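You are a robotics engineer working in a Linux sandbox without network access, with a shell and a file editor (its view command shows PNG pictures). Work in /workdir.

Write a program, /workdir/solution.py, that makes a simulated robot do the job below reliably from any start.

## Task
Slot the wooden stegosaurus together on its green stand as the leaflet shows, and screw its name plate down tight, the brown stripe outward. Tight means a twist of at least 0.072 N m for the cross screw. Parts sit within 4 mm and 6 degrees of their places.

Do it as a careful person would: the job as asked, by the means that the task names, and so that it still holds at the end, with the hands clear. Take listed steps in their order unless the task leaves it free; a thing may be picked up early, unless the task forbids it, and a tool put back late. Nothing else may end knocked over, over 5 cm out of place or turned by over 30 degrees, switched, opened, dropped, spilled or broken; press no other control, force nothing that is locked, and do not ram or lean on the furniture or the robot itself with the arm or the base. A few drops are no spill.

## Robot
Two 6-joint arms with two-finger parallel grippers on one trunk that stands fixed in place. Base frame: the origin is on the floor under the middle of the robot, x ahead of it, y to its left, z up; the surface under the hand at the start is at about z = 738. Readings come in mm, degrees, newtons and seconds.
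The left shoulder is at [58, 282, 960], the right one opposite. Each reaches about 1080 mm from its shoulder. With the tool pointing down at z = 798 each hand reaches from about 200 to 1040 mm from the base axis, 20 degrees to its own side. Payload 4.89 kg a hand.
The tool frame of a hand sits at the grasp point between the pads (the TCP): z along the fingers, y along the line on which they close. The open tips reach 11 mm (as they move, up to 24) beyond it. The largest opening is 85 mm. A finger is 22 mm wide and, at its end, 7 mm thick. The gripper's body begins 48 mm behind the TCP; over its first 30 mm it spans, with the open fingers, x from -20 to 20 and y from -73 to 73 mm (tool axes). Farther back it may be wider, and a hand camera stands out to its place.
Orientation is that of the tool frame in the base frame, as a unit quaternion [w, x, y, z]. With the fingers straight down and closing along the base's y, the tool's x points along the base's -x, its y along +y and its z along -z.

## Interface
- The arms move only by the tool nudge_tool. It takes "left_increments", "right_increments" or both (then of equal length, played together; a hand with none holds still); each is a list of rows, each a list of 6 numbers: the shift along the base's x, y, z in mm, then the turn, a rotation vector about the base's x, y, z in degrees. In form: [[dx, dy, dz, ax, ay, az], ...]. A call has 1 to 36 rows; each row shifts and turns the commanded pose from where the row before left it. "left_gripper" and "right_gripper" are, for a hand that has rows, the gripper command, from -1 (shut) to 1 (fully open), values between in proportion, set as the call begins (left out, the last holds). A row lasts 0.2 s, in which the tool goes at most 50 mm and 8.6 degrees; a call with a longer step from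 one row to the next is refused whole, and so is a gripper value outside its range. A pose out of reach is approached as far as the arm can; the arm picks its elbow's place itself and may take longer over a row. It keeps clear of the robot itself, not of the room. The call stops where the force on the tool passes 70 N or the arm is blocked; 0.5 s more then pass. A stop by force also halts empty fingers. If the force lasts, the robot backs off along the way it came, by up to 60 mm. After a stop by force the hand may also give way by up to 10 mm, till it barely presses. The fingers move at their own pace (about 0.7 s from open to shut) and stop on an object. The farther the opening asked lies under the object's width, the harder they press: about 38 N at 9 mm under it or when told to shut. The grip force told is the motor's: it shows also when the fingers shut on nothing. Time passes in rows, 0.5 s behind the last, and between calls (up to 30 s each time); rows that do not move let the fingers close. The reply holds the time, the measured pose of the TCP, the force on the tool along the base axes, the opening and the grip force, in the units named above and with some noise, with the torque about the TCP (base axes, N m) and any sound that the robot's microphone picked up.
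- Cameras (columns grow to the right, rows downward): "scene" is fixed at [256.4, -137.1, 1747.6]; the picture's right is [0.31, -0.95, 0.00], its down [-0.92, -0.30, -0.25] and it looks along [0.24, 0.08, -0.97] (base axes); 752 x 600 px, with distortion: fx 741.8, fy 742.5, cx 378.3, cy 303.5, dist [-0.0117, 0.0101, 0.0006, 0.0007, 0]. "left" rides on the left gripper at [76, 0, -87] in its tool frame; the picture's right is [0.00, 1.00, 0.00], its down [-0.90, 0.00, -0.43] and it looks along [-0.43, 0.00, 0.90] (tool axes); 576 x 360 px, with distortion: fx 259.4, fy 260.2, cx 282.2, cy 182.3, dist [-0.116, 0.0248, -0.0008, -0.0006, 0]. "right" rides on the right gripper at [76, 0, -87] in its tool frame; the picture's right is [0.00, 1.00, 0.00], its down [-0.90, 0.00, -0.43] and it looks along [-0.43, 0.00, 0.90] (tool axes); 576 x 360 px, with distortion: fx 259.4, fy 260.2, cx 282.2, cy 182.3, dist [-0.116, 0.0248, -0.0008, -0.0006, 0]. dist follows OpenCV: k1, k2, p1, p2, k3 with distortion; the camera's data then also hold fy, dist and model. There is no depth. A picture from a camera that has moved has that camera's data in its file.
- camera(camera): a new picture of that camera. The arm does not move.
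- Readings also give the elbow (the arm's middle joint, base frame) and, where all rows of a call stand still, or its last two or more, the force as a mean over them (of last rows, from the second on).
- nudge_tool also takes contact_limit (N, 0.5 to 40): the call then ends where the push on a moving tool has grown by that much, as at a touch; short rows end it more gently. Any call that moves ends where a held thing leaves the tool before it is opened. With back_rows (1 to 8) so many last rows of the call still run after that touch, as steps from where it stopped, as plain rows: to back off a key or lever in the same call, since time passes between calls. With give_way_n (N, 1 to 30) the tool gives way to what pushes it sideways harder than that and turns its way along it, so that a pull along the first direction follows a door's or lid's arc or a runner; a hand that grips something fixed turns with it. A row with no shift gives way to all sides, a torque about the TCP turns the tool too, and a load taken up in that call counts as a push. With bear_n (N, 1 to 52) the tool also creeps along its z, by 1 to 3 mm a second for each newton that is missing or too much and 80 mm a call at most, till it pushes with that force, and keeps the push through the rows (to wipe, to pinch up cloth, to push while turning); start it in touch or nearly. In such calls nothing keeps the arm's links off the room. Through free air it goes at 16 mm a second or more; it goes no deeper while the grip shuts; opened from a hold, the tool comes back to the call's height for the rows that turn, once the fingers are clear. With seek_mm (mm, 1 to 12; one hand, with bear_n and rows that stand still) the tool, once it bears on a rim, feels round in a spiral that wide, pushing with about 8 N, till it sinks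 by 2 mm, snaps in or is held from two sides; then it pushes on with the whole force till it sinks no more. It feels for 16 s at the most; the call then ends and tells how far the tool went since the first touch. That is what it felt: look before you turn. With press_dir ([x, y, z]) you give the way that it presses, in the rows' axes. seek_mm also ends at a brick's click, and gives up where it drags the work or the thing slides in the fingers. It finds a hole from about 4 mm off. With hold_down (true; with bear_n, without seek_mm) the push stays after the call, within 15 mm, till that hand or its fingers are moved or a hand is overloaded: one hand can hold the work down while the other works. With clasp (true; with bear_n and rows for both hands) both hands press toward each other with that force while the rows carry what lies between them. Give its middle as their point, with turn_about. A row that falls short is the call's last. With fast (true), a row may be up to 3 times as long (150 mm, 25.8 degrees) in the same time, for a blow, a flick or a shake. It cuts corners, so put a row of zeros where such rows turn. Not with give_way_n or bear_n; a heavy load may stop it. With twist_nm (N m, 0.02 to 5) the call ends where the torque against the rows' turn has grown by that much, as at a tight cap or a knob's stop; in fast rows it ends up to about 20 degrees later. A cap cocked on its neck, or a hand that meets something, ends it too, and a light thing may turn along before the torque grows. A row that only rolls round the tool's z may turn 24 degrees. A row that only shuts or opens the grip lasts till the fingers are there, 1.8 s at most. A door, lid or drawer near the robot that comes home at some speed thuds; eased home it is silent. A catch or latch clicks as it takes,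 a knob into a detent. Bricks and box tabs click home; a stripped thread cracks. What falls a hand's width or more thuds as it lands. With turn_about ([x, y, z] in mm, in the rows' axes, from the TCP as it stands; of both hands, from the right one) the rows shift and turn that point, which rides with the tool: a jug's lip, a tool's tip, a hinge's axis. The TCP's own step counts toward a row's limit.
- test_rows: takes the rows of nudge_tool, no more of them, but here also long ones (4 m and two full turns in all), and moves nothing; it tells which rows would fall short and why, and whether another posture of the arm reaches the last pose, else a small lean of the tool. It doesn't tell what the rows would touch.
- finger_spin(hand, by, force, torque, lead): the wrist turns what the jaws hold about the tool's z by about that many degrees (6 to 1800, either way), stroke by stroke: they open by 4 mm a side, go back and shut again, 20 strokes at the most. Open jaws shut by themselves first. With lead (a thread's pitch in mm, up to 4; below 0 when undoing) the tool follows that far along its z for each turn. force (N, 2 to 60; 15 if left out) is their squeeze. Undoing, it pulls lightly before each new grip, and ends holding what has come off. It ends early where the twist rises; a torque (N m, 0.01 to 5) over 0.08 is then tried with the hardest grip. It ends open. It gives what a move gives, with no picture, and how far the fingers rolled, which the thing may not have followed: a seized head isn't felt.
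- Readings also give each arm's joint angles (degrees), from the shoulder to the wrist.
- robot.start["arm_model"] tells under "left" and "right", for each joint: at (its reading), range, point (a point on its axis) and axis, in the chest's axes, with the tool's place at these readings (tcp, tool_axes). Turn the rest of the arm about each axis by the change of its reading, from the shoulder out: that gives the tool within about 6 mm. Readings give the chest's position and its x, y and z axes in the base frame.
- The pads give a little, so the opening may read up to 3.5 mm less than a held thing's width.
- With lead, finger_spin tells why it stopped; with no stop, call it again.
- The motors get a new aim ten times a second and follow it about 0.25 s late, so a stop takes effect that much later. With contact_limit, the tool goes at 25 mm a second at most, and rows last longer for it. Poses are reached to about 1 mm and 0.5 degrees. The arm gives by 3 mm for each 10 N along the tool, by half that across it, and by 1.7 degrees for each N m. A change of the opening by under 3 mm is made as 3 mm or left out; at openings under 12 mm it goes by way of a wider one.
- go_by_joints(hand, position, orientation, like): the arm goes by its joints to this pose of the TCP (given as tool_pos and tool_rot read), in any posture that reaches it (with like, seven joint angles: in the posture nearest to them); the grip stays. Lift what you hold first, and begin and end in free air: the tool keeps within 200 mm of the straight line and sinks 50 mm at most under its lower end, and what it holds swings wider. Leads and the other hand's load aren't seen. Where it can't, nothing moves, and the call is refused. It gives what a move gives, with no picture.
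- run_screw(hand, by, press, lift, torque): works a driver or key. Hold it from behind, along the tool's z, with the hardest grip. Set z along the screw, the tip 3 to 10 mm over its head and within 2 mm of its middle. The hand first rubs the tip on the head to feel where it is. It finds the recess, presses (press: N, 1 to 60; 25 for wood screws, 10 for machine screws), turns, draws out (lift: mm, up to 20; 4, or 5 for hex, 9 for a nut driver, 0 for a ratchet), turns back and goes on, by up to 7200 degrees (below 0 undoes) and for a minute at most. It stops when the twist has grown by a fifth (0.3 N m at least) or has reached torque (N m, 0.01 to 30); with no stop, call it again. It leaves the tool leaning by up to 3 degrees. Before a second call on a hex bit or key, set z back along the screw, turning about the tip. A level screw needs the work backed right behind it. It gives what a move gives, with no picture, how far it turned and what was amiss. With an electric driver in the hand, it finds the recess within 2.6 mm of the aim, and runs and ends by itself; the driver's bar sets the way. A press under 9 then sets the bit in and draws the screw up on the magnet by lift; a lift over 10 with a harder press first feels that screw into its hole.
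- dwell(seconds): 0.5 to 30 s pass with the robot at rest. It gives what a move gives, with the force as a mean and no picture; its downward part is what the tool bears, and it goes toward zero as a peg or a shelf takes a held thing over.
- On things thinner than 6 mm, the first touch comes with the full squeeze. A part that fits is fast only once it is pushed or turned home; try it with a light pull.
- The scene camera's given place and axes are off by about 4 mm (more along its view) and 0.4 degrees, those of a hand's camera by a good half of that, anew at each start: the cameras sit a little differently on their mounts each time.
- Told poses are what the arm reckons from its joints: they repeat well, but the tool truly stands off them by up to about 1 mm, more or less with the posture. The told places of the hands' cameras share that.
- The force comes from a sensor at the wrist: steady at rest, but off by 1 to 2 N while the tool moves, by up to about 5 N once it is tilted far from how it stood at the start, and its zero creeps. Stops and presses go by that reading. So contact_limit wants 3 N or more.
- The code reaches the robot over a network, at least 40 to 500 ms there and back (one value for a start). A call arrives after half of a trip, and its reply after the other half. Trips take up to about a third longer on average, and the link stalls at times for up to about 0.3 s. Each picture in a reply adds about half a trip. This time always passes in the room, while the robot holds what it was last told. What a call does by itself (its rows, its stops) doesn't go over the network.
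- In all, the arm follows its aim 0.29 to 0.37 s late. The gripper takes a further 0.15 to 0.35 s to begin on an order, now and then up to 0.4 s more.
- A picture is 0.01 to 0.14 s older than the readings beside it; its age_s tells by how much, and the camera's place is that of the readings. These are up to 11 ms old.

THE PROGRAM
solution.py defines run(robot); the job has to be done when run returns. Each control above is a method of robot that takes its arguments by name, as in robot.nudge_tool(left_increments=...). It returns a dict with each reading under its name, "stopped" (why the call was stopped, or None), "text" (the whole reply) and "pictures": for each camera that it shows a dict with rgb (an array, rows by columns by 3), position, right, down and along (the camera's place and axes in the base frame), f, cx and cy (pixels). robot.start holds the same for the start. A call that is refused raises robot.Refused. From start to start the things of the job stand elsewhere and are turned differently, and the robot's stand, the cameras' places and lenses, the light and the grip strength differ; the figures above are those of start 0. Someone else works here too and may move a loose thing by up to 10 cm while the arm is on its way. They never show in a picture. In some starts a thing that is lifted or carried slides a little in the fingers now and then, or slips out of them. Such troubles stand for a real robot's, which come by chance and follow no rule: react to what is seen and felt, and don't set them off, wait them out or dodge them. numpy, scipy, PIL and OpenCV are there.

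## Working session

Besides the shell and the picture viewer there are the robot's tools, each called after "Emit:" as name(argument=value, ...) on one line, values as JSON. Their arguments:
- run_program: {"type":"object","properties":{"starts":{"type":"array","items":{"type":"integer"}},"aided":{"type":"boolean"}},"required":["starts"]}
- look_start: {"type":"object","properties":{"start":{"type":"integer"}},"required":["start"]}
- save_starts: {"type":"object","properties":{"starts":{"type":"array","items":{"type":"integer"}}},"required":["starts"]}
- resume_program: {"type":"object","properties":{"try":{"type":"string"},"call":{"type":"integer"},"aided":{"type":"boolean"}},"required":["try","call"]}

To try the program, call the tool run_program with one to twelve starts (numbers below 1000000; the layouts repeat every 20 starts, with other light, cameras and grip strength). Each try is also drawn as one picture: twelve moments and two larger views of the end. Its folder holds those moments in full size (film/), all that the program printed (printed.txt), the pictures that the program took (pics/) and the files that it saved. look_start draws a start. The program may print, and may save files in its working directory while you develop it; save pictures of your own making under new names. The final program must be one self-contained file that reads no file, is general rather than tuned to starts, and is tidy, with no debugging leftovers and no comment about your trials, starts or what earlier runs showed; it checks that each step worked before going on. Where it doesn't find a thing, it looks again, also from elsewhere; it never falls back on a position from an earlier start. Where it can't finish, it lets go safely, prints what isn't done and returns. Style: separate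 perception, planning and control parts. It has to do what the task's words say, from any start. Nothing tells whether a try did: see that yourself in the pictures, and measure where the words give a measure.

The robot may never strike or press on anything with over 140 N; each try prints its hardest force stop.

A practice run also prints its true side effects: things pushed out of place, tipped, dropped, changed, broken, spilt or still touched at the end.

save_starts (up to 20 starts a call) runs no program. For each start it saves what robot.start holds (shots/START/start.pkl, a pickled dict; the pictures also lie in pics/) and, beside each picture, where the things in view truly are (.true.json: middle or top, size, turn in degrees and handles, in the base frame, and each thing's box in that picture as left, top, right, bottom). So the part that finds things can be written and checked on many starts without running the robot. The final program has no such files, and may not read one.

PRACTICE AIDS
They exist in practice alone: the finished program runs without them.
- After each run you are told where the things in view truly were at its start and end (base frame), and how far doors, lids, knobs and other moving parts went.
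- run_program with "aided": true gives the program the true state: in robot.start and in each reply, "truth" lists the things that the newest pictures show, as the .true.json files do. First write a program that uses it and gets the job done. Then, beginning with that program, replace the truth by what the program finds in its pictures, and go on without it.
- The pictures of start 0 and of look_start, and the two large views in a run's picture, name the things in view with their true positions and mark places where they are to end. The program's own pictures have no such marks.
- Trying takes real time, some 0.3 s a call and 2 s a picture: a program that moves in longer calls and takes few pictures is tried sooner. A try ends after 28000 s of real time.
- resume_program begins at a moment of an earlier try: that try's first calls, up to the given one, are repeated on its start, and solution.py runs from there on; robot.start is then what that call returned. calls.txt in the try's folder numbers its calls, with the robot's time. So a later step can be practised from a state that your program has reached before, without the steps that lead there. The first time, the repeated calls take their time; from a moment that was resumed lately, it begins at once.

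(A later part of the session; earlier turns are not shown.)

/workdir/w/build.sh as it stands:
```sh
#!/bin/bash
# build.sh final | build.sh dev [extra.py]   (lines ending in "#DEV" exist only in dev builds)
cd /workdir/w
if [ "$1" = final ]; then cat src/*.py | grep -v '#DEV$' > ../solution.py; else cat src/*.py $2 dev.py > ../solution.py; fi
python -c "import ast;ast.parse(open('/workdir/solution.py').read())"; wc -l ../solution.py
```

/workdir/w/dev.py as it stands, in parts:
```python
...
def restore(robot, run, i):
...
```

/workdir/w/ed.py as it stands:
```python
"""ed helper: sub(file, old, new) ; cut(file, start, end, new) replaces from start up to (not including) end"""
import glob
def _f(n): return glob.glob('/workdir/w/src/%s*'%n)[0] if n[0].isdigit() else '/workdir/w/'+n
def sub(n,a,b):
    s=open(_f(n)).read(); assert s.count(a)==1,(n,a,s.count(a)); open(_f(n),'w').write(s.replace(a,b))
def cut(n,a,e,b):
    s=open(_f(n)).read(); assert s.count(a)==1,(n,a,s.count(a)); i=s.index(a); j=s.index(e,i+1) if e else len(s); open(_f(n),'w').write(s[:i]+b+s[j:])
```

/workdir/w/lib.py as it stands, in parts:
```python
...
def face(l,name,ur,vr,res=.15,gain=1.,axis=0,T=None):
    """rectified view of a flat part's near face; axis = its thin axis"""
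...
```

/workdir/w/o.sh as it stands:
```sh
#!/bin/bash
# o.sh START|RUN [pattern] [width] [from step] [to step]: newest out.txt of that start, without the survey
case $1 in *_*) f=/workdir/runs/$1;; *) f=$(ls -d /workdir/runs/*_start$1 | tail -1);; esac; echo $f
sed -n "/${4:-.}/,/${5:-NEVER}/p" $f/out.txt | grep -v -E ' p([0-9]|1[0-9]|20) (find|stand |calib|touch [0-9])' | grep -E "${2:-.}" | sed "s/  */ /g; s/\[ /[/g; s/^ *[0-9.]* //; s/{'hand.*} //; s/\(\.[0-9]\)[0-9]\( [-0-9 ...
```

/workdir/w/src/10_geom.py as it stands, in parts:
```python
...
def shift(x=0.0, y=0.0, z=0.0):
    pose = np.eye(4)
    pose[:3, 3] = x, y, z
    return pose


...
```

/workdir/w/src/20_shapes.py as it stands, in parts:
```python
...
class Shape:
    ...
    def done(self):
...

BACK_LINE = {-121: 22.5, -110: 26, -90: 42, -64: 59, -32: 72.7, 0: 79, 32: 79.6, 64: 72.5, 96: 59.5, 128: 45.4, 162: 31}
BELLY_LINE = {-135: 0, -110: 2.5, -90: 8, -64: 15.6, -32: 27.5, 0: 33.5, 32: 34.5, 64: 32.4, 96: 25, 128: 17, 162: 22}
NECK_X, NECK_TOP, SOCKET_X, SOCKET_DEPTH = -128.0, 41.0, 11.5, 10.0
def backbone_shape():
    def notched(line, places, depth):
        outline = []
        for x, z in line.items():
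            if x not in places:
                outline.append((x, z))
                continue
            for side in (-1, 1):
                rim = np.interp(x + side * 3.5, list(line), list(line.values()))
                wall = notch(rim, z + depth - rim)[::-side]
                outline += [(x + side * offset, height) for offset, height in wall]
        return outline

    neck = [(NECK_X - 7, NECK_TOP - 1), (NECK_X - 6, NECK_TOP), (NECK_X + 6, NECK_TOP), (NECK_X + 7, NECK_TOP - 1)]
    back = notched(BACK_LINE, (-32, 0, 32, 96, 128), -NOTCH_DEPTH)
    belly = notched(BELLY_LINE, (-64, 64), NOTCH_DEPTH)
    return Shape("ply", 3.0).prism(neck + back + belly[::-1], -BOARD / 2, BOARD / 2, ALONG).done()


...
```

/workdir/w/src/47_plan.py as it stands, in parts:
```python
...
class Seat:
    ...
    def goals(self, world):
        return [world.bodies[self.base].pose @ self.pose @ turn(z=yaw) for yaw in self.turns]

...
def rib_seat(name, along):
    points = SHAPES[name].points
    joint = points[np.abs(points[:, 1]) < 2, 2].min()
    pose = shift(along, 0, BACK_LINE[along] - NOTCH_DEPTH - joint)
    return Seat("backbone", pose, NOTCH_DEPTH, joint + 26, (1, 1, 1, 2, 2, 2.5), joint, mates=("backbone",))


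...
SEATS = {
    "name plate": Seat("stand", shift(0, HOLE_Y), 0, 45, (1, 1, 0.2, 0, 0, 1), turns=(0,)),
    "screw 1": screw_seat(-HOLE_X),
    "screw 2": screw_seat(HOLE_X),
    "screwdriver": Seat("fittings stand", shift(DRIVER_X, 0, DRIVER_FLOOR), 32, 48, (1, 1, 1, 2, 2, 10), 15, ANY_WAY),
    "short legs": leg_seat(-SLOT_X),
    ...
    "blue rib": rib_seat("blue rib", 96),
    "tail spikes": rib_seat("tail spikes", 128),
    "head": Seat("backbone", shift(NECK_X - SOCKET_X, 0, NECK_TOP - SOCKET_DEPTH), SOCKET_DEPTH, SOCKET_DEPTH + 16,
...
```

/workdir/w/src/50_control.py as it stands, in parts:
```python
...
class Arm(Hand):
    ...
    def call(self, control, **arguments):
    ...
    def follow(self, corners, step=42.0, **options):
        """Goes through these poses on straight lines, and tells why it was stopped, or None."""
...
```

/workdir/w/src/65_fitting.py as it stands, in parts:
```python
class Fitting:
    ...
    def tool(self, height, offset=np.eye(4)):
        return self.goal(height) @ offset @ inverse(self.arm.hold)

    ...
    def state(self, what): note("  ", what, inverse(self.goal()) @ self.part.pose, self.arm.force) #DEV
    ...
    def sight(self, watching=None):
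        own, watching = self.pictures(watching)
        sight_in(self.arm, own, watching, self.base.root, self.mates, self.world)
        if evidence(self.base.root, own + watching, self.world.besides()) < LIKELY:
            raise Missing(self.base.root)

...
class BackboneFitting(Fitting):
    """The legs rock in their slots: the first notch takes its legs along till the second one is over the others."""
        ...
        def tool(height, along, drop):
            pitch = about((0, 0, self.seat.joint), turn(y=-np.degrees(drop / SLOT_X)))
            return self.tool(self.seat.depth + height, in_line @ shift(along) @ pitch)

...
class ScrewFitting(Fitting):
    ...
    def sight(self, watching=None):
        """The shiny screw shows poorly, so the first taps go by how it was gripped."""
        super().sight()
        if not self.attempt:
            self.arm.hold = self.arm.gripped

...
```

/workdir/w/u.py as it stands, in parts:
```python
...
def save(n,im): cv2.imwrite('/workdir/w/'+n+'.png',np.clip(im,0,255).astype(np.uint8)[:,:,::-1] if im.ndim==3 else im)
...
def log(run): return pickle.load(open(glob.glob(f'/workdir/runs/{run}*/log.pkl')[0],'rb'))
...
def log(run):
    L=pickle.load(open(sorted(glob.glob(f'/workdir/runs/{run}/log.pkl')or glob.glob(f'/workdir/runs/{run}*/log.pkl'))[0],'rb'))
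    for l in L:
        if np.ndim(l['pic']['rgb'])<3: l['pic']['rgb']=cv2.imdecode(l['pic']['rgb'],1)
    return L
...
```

View /workdir/w/a.png

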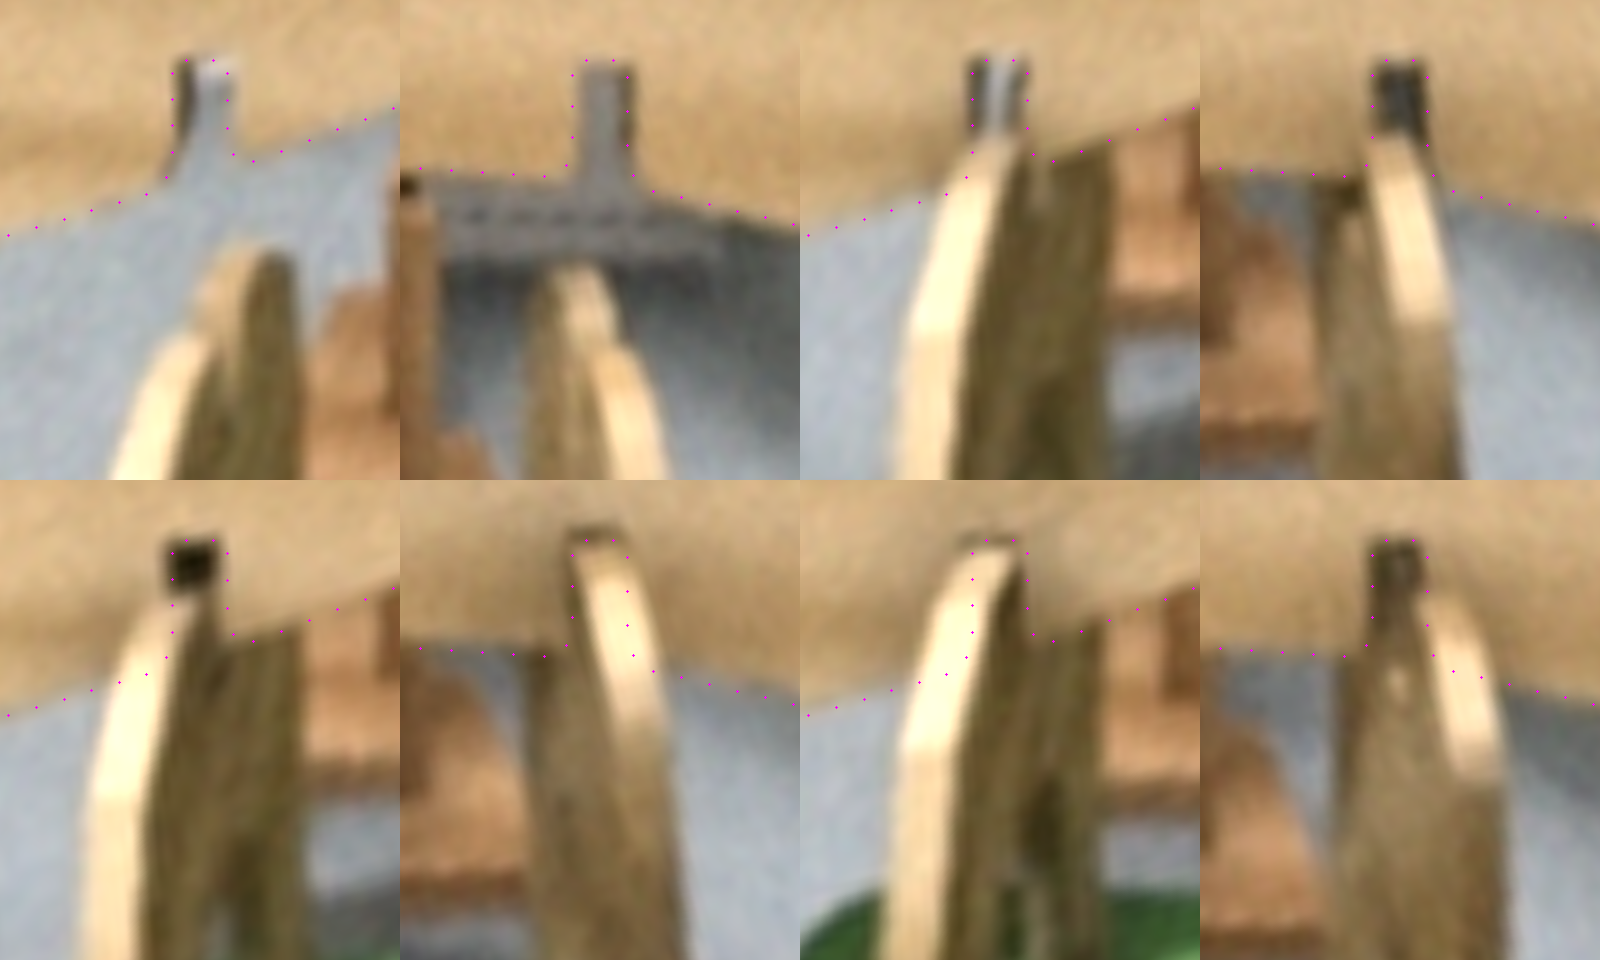

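```bash
cd /workdir/w && cat > t24.py <<'E'
from lib import *
L=log('032_start44');ims=[]
l=L[112];T=tool(l,'right')@L[114]['loads']['right'][1]
a=face(l,'backbone',(-140,170),(-5,85),.17,1.5,1,T)
ims=[face(l,'backbone',(x-20,x+20),(z-25,z+15),.1,1.5,1,T) for x,z in((96,59),(128,45))]
L=log('032_start6')
for i in (78,):
    l=L[i];T=tool(l,'left')@L[80]['loads']['left'][1];ims+=[face(l,'backbone',(x-20,x+20),(z-25,z+15),.1,1.5,1,T) for x,z in((96,59),(128,45))]
b=np.hstack(ims);save('a',np.vstack([a,np.pad(b,((0,0),(0,a.shape[1]-b.shape[1]),(0,0)))]))
E
python t24.py; ./o.sh 45 . 170 'STEP fit backbone' | grep -v -E 'hover|grasp|plan' | head -75
```

```text
/workdir/runs/032_start45
c291 p80 STEP fit backbone
c295 p81 TRUTH backbone [871 -109 785] y-80 t0 rel[28. 164. 36.]
c305 p83 sighted [-0.7 0.1 0.4 | 0.2 0.2 0.0] [0.5 0.5 0.7 0.6 0.0 0.5 0.4 0.5] [0.0 0.1 -0.0 | -0.0 -0.0 0.1] [0.0 0.1 0.0 | 0.0 -0.2 0.1]
c308 p85 sighted [0.3 0.0 0.0 | -0.0 -0.0 -0.0] [0.5 0.5 0.7 0.6 0.2 0.5 0.2 0.6 ] [0.0 0.1 0.0 | -0.0 0.1 0.2] [-0.1 0.0 0.1 | 0.0 1.4 0.0]
c310 p85 bridge [-2.4 0.9 10.5 | -0.2 0.3 0.1] [0.8 -2.7 2.1]
c314 p87 sighted [-0.2 -0.0 0.2 | 0.0 0.1 0.0] [0.5 0.5 0.8 0.6 0.0 0.5 0.3 0.6 ] [-0.0 0.0 -0.0 | 0.0 0.7 0.2] [0.2 -0.0 0.1 | 0.0 -1.8 0.0]
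c316 p87 bridge [1.4 0.9 6.6 | 0.3 -1.1 -0.1] [0.2 -0.5 4.5]
c317 p87 pressed [1.9 1.2 0.0 | 0.5 -1.4 -0.0] [-0.4 -2.1 10. ]
c321 p89 seated backbone 0.57 [-1.0 0.3 0.2 | 0.2 -0.0 -0.0] short legs 0.49 [0.1 0.1 0.0 | -0.0 -1.1 0.1] tall legs 0.56 [-0.1 0.0 -0.1 | 0.0 0.9 0.0]
c321 p89 TRUTH leg frame [703 -74 779] y111 t1 rel[-64. 19. 30.]; leg frame [748 -194 787] y111 t1 rel[64. 18. 38.]; backbone [730 -146 821] y-69 t0 rel[13. 19. 72.]
c321 p89 STEP fit red rib
c324 p90 TRUTH red rib [731 149 776] y17 t0 rel[-262. 125. 27.]
c333 p92 sighted [-0.2 0.5 2.1 | 0.1 0.1 -0.1] [0.7 0.7 0.5 0.7 0.5 0.7] [-1.4 0.1 1.1 | -0.0 0.0 -0.0]
c336 p94 sighted [0.4 0.0 -0.5 | 0.1 -0.1 0.2] [0.7 0.7 0.6 0.6 0.5 0.6] [-1.1 0.3 0.8 | 0.3 -0.1 -0.0]
c338 p94 tap [0.4 1.0 8.5 | -0.0 -0.2 0.4] [0.3 -1. -1.8]
c340 p94 tap [-0.5 1.8 5.7 | 0.0 0.0 0.0] [-0.4 0.5 4.6]
c341 p94 pressed [-0.3 1.9 -0.2 | -0.1 -0.0 0.0] [-1.7 0. 10.3]
c345 p96 seated red rib 0.74 [-0.1 0.2 0.3 | 0.1 0.2 0.1] backbone 0.60 [-0.8 -0.0 0.5 | -0.2 -0.0 -0.1]
c345 p96 TRUTH red rib [716 -102 839] y-70 t0 rel[-33. 19. 90.]; backbone [732 -145 821] y-69 t0 rel[13. 19. 72.]
c345 p96 STEP fit orange rib
c347 p97 TRUTH range rib [877 -343 786] y0 t0 rel[249. 83. 37.]
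c347 p97 TROUBLE the orange rib isn't where it was
c348 p97 STEP fit orange rib
c370 p107 find short rack 0.61 [876.7 -343.0 732.1 | 0.0 -0.0 -179.8]
c370 p107 find orange rib 0.42 [877.1 -342.9 736.2 | 0.0 -0.0 -179.7]
c370 p107 TRUTH range rib [877 -343 786] y0 t0 rel[249. 83. 37.]
c373 p108 TRUTH range rib [877 -343 786] y0 t0 rel[249. 83. 37.]
c373 p108 TROUBLE the orange rib isn't where it was
c374 p108 STEP fit orange rib
c396 p118 find short rack 0.59 [876.8 -343.0 732.1 | -0.0 -0.1 -179.9]
c396 p118 find orange rib 0.41 [877.1 -343.0 736.3 | -0.0 -0.1 -179.5]
c396 p118 TRUTH range rib [877 -343 786] y0 t0 rel[249. 83. 37.]
c399 p119 TRUTH range rib [877 -343 786] y0 t0 rel[249. 83. 37.]
c399 p119 TROUBLE the orange rib isn't where it was
c400 p119 STEP fit orange rib
c422 p129 find short rack 0.57 [876.6 -342.8 732.2 | -0.0 -0.0 -179.9]
c422 p129 find orange rib 0.42 [877.0 -342.8 736.3 | -0.0 -0.0 -179.0]
c422 p129 TRUTH range rib [877 -343 786] y0 t0 rel[249. 83. 37.]
c425 p130 TRUTH range rib [877 -343 786] y0 t0 rel[249. 83. 37.]
c434 p132 sighted [0.0 0.0 0.3 | -0.0 -0.0 0.0] [0. 0.6 0.5 0.7 0.5 0.8 ] [-0.9 -0.3 1.1 | -0.4 0.0 -0.2]
c437 p134 sighted [0.2 -0.3 0.3 | 0.3 -0.1 0.0] [0.0 0.5 0.5 0.7 0.5 0.5] [-0.6 -0.1 0.7 | -0.1 -0.0 -0.1]
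c439 p134 tap [-0.3 0.0 3.4 | -0.0 -0.0 0.2] [0. -0.4 2.9]
c440 p134 pressed [-0.3 0.1 0.6 | -0.0 -0.0 0.2] [-1.7 -1.1 13.8]
c444 p136 seated orange rib 0.53 [-0.1 -0.2 0.7 | -0.5 0.1 -0.3] backbone 0.58 [-1.0 -0.1 0.7 | -0.3 -0.0 0.0]
c444 p136 TRUTH range rib [727 -132 846] y111 t1 rel[-1. 19. 97.]; backbone [732 -145 821] y-69 t0 rel[13. 19. 72.]
c444 p136 STEP fit yellow rib
c447 p137 TRUTH ellow rib [776 162 781] y16 t0 rel[-258. 170. 32.]
c456 p139 sighted [0.4 -0.3 0.3 | 0.2 -0.2 -0.1] [0.5 0.6 0.6 0.6 0.5 0.4] [-0.8 -0.4 -0.6 | -0.2 -0.1 -0.1]
c459 p141 sighted [-0.5 -0.5 0.7 | -0.7 0.1 0.2] [0.7 0.6 0.6 0.6 0.5 0.3 ] [-0.5 -0.7 -0.3 | -0.5 -0.1 -0.1]
c461 p141 tap [0.4 -0.0 5.9 | -0.2 -0.1 -0.2] [0.8 1. 4.5]
c462 p141 pressed [0.0 -0.6 1.3 | -0.2 -0.1 -0.2] [-1.9 -0.5 11.7]
c466 p143 seated yellow rib 0.63 [-0.5 -0.1 1.0 | 0.2 0.1 -1.4] backbone 0.58 [-0.6 -0.4 -0.3 | -0.3 -0.1 -0.1]
c466 p143 TRUTH ellow rib [739 -162 846] y-70 t1 rel[31. 19. 97.]; backbone [732 -145 821] y-69 t1 rel[13. 19. 72.]
c466 p143 STEP fit blue rib
c469 p144 TRUTH blue rib [688 136 769] y16 t0 rel[-266. 78. 20.]
c478 p146 sighted [0.2 0.5 0.1 | 0.1 -0.1 -0.1] [0.7 0.6 0.6 0.6 0.4 0.5] [-1.2 -0.4 0.1 | -0.7 -0.1 0.0]
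c481 p148 sighted [-0.3 -0.2 1.0 | -0.2 0.2 -0.0] [0.7 0.7 0.6 0.6 0.4 0.5] [-1.2 -0.4 0.2 | -0.6 0.0 -0.0]
c485 p148 bear red rib left [714.8 -97.7 916.1 | -172.3 9.2 150.6] [1.3 0.4 -14.9] [-0.6 1.2 8.9]
c487 p148 tap [0.3 0.0 3.9 | -0.0 -0.0 -0.1] [1.2 0. 3.7]
c488 p148 pressed [0.3 0.0 0.0 | -0.0 -0.0 -0.1] [0.9 -0.5 2.5]
c492 p149 seated blue rib 0.72 [1.8 0.0 -0.0 | 0.0 -0.3 1.0] backbone 0.50 [0.1 -0.2 0.2 | -0.3 0.1 -0.1]
c492 p149 TRUTH blue rib [761 -222 831] y-69 t1 rel[95. 18. 82.]; backbone [732 -145 821] y-69 t1 rel[13. 19. 72.]
c492 p149 STEP fit tail spikes
c495 p150 TRUTH ike piece [832 -343 761] y1 t0 rel[233. 41. 12.]
c505 p152 sighted [0.1 0.1 -0.1 | 0.4 -0.1 -0.0] [0.5 0.5 0.4 0.6 0.4 0.5 ] [-0.6 0.4 0.1 | -0.1 -0.0 -0.2]
c508 p154 sighted [-0.1 0.4 0.4 | 0.4 0.1 0.0] [0.6 0.5 0.5 0.6 0.4 0.5] [-0.3 0.4 0.5 | -0.3 0.2 0.0]
c511 p154 tap [1.8 0.1 11.2 | -0.0 -0.4 0.1] [0.1 -0.2 1.9]
c513 p154 tap [0.6 2.1 11.5 | 0.0 0.0 -0.3] [-0.3 0.7 0.9]
c515 p154 tap [0.2 -1.2 11.0 | 0.0 0.0 -0.3] [0.2 0.9 1.3]
c517 p154 tap [0.5 3.6 11.2 | 0.0 0.0 0.1] [-0.6 0.2 2.3]
c519 p154 tap [0.7 -2.4 11.1 | 0.0 0.0 0.1] [0.7 0.3 1.9]
c521 p154 tap [1.8 -0.1 10.7 | 0.0 0.0 0.1] [0. 0.6 1.6]
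c523 p154 tap [-0.7 0.0 10.6 | 0.0 0.0 0.1] [0.2 0.3 1.2]
c525 p154 tap [-1.1 0.2 10.7 | -0.4 -0.0 -0.2] [-0.2 0.3 1.9]
```

View /workdir/w/a.png

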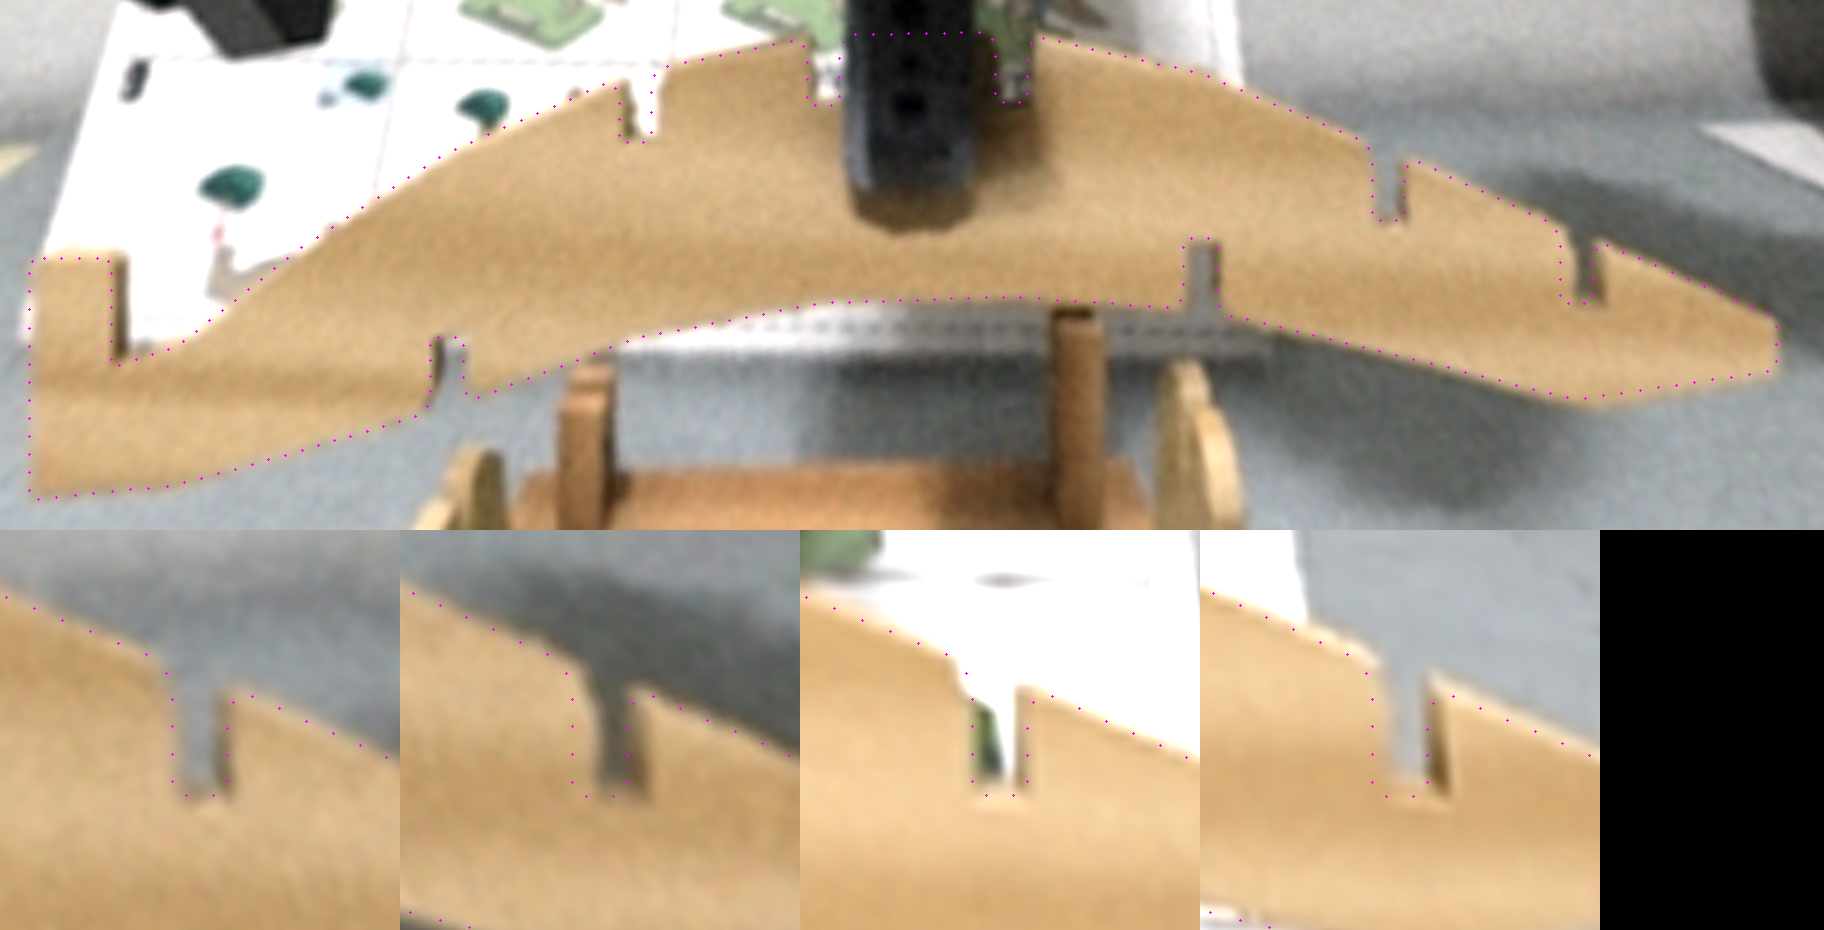

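```bash
cd /workdir/w
python - <<'E'
from ed import *
sub('20','96: 59.5, 128: 45.4, 162: 31}','96: 59.3, 130: 44.6, 162: 31}')
sub('20','96: 25, 128: 17, 162: 22}','96: 25, 130: 16.6, 162: 22}')
sub('20','(-32, 0, 32, 96, 128)','(-32, 0, 32, 96, 130)')
sub('47','rib_seat("tail spikes", 128)','rib_seat("tail spikes", 130)')
E
cat > x1.py <<'E'
def run(robot):
    rig = restore(robot, '032_start44', 114); w = rig.world; arm = rig.arms[1]
    f = BackboneFitting(rig, arm, SEATS['backbone'], SEATS['backbone'].goals(w)[0]); f.watched = True
    f.sight()
    for dx, dy in ((0, 0), (1.0, 0), (1.0, 0.8)):
        arm.follow([f.tool(28, shift(dx, dy))], 2.0)
        for h in (25, 23.5, 22, 20.5, 19, 17.5, 16, 14.5):
            arm.follow([f.tool(h, shift(dx, dy))], 0.5); r = arm.call('dwell', seconds=0.5); f.state('down')
            if h in (22, 19, 14.5): f.sight()
        arm.follow([f.tool(28, shift(dx, dy))], 2.0); f.state('up'); f.sight()
E
./build.sh dev x1.py
```

```text
2626 ../solution.py
```

Emit:
resume_program(try="032_start44", call=391, aided=true)

```text
start 44: the program ran to its end; ended at 1334 s after 81 calls; force stops 0; side effects: dino spine is still touched; picture: runs/033_start44/film.png
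truly, at the start (base frame, mm): dinosaur stand middle [611.0, -16.0, 740.0], turned -103.0 degrees; short leg frame middle [506.0, -257.0, 778.0], turned -13.0 degrees; tall leg frame middle [607.0, 153.0, 786.0], turned -25.0 degrees; red rib middle [523.0, 192.0, 775.0], turned -25.0 degrees; orange rib middle [462.0, -246.0, 785.0], turned -13.0 degrees; yellow rib middle [565.0, 172.0, 780.0], turned -25.0 degrees; blue rib middle [482.0, 211.0, 768.0], turned -25.0 degrees; tail spike piece middle [417.0, -236.0, 760.0], turned -13.0 degrees; dinosaur backbone middle [738.0, -56.0, 784.0], turned -101.0 degrees; dinosaur head middle [570.0, 299.0, 743.0], turned 131.0 degrees; name plate middle [492.0, 60.0, 754.0], turned -109.0 degrees; cross screw middle [617.0, 304.0, 735.0], turned -177.0 degrees; cross screw middle [687.0, -309.0, 735.0], turned 76.0 degrees; stubby screwdriver middle [424.0, -132.0, 784.0], turned 67.0 degrees; backbone rest middle [740.0, -42.0, 762.0], turned -101.0 degrees; slotted stand middle [462.0, -246.0, 739.0], turned -103.0 degrees
truly, at the end (base frame, mm): dinosaur stand middle [615.0, -15.0, 742.0], turned -104.0 degrees; short leg frame middle [650.0, 43.0, 781.0], turned 76.0 degrees; tall leg frame middle [617.0, -82.0, 787.0], turned -104.0 degrees; red rib middle [524.0, 192.0, 775.0], turned -25.0 degrees; orange rib middle [461.0, -246.0, 785.0], turned -13.0 degrees; yellow rib middle [565.0, 172.0, 780.0], turned -25.0 degrees; blue rib middle [482.0, 211.0, 768.0], turned -25.0 degrees; tail spike piece middle [416.0, -236.0, 760.0], turned -13.0 degrees; dinosaur backbone middle [630.0, -34.0, 847.0], turned -104.0 degrees; dinosaur head middle [570.0, 299.0, 743.0], turned 131.0 degrees; name plate middle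 [573.0, -5.0, 752.0], turned -104.0 degrees; cross screw middle [564.0, -41.0, 749.0], turned -26.0 degrees; cross screw middle [583.0, 33.0, 751.0], turned -56.0 degrees; backbone rest middle [740.0, -42.0, 762.0], turned -101.0 degrees; stubby screwdriver middle [425.0, -132.0, 784.0], turned 42.0 degrees; fittings stand middle [460.0, -31.0, 750.0], turned -110.0 degrees
```

```bash
cd /workdir/w; wc -l src/*.py; cat x1.py; ./o.sh 033_start44
```

```text
    15 src/00_head.py
    95 src/10_geom.py
   372 src/20_shapes.py
   274 src/30_vision.py
   391 src/35_search.py
    65 src/45_chain.py
   202 src/46_room.py
   302 src/47_plan.py
   172 src/50_control.py
   176 src/55_lookout.py
   130 src/60_job.py
   273 src/65_fitting.py
    86 src/70_run.py
  2553 total
def run(robot):
    rig = restore(robot, '032_start44', 114); w = rig.world; arm = rig.arms[1]
    f = BackboneFitting(rig, arm, SEATS['backbone'], SEATS['backbone'].goals(w)[0]); f.watched = True
    f.sight()
    for dx, dy in ((0, 0), (1.0, 0), (1.0, 0.8)):
        arm.follow([f.tool(28, shift(dx, dy))], 2.0)
        for h in (25, 23.5, 22, 20.5, 19, 17.5, 16, 14.5):
            arm.follow([f.tool(h, shift(dx, dy))], 0.5); r = arm.call('dwell', seconds=0.5); f.state('down')
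            if h in (22, 19, 14.5): f.sight()
        arm.follow([f.tool(28, shift(dx, dy))], 2.0); f.state('up'); f.sight()
/workdir/runs/033_start44
c3 p2 sighted [0.0 0.0 0.2 | 0.2 -0.1 -0.2] [0.7 0.5 0.7 0.6 0. 0.4 0.7 0.4] [0.0 -0.0 -0.3 | 0.0 -0.2 0.2] [0.0 -0.0 0.3 | 0.0 0.3 0.1]
c6 p2 down [-0.3 -0.2 26.0 | -0.1 0.0 -0.3] [0.3 -0.8 -0.8]
c8 p2 down [-0.2 -0.1 23.4 | -0.0 0.0 0.0] [0.2 -0.3 1.5]
c10 p2 down [-0.4 -0.5 22.5 | -0.1 0.2 0.0] [0.6 0.5 2.2]
c12 p4 sighted [-0.3 -0.2 -0.2 | -0.2 0.0 0.2] [0.8 0.5 0.8 0.6 0. 0.4 0.7 0.4] [0.0 -0.0 -0.1 | 0.0 -0.0 0.1] [0.0 -0.1 0.2 | -0.0 -0.4 0.2]
c14 p4 down [-0.3 0.5 20.7 | 0.3 0.2 0.1] [0.5 1.3 1.8]
c16 p4 down [-0.0 0.7 19.3 | 0.3 -0.2 0.1] [0.7 0.7 2. ]
c18 p6 sighted [0.4 -0.1 0.1 | -0.1 0.0 -0.1] [0.8 0.5 0.7 0.6 0. 0.4 0.6 0.4] [-0.0 0.0 -0.0 | 0.0 0.0 0.2] [0.3 -0.0 0.2 | -0.0 -1.8 0.0]
c20 p6 down [-0.3 -0.3 17.7 | -0.1 0.3 0.0] [1.6 0.4 2.8]
c22 p6 down [-0.2 -0.4 15.8 | -0.1 0.0 0.0] [1.4 1.2 2.9]
c24 p6 down [1.5 0.0 15.1 | -0.3 -0.3 0.0] [-1.1 -0.4 4. ]
c26 p8 sighted [0.0 -0.0 -0.1 | 0.0 -0.0 -0.0] [0.8 0.5 0.7 0.6 0. 0.4 0.6 0.4] [-0.1 0.0 0.0 | -0.0 1.4 0.1] [0.2 0.0 0.3 | -0.1 -1.7 0.0]
c27 p8 up [0.0 -0.0 25.8 | 0.3 0.0 -0.4] [0.2 -1. -1.1]
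c29 p10 sighted [-0.0 0.1 0.0 | -0.0 0.0 0.1] [0.7 0.5 0.8 0.6 0. 0.4 0.6 0.4] [-0.1 -0.0 -0.1 | 0.0 1.2 0.1] [-0.2 -0.4 0.4 | 0.3 2.0 -0.0]
c32 p10 down [1.2 0.3 25.4 | -0.0 -0.1 0.1] [0.7 -0.5 1.2]
c34 p10 down [0.5 -0.2 23.6 | -0.1 -0.0 0.1] [-0.1 -0.3 -0.6]
c36 p10 down [1.0 0.4 21.6 | 0.3 -0.1 -0.3] [0.2 -0.4 0.2]
c38 p12 sighted [-0.1 -0.1 -0.1 | 0.0 0.1 -0.0] [0.8 0.5 0.7 0.6 0. 0.4 0.6 0.4] [-0.0 0.0 -0.0 | 0.0 0.9 0.1] [-0.1 -0.1 0.2 | 0.0 1.8 -0.0]
c40 p12 down [0.7 -0.4 21.0 | -0.1 0.2 0.1] [0.3 0. -0.1]
c42 p12 down [0.1 -0.1 19.3 | -0.1 0.0 0.0] [0.4 0.4 1. ]
c44 p14 sighted [0.1 0.0 0.1 | -0.0 -0.1 -0.0] [0.8 0.5 0.8 0.6 0. 0.4 0.6 0.4] [-0.0 -0.0 -0.0 | 0.0 0.4 0.1] [-0.0 -0.0 0.1 | -0.0 1.2 0.1]
c46 p14 down [2.3 -0.1 16.9 | 0.3 -0.0 0.1] [-0.4 0. -0.4]
c48 p14 down [1.1 0.0 16.3 | -0.2 -0.4 -0.3] [0.7 -0.8 -1.2]
c50 p14 down [0.1 0.3 15.1 | -0.0 0.5 0.0] [0.2 -0.9 2.6]
c52 p16 sighted [0.1 -0.0 0.1 | -0.0 -0.0 -0.0] [0.8 0.5 0.7 0.6 0. 0.4 0.6 0.4] [-0.0 -0.0 0.0 | -0.0 -0.3 0.1] [0.0 0.0 0.1 | -0.0 -0.2 -0.0]
c53 p16 up [1.7 -0.6 25.9 | -0.1 -0.1 0.3] [-0.1 -0.8 -4.1]
c55 p18 sighted [-0.1 0.3 -0.1 | 0.1 0.0 0.0] [0.8 0.5 0.6 0.2 0. 0.4 0.2 0.4] [0.1 -0.0 0.1 | 0.0 -1.8 0.0] [-0.2 -0.0 -0.1 | 0.0 2.7 0.1]
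c58 p18 down [1.2 0.4 26.0 | 0.0 0.0 0.1] [-0.5 -0.6 -1.4]
c60 p18 down [0.9 1.7 22.6 | 0.0 0.0 -0.3] [-0.1 -0.2 -1.1]
c62 p18 down [0.9 0.5 22.4 | 0.0 0.0 0.1] [-0.5 -1. -1.3]
c64 p20 sighted [0.0 -0.2 -0.1 | -0.1 -0.0 0.0] [0.7 0.5 0.7 0.6 0. 0.4 0.6 0.4] [-0.0 -0.0 -0.0 | 0.0 -0.3 0.1] [-0.1 -0.5 0.5 | 0.3 0.7 0.1]
c66 p20 down [1.3 0.2 22.3 | -0.1 0.0 -0.1] [-0.5 -2.3 2.6]
c68 p20 down [1.1 1.2 17.8 | 0.2 -0.2 0.1] [-0.3 -1.2 0.2]
c70 p22 sighted [-0.2 0.0 -0.2 | -0.0 0.0 0.0] [0.8 0.5 0.7 0.6 0. 0.4 0.6 0.4] [-0.0 0.0 0.1 | -0.0 0.3 0.2] [-0.0 -0.4 0.3 | 0.3 0.8 0.1]
c72 p22 down [1.0 1.7 16.7 | 0.1 0.1 0.1] [-0.5 -1.7 -0.6]
c74 p22 down [0.8 0.5 16.7 | -0.2 0.1 -0.2] [0.3 -1.7 -0.6]
c76 p22 down [1.1 0.6 14.6 | 0.1 0.0 0.0] [0.1 -0.6 -0.5]
c78 p24 sighted [0.0 -0.0 0.2 | 0.0 -0.0 -0.0] [0.8 0.5 0.7 0.6 0. 0.4 0.6 0.4] [-0.1 0.0 0.0 | -0.0 1.0 0.1] [-0.0 -0.2 0.2 | 0.2 0.8 0.1]
c79 p24 up [1.2 1.6 27.0 | 0.1 -0.3 0.1] [-0.3 -1.5 -3. ]
c81 p26 sighted [-0.1 -0.0 -0.5 | 0.0 -0.3 -0.0] [0.7 0.4 0.6 0.5 0. 0.5 0.7 0.4] [0.1 0.1 0.3 | -0.0 -1.0 0.2] [-0.0 -0.3 0.0 | 0.2 1.2 0.1]
c81 p26 cpu 14.88
```

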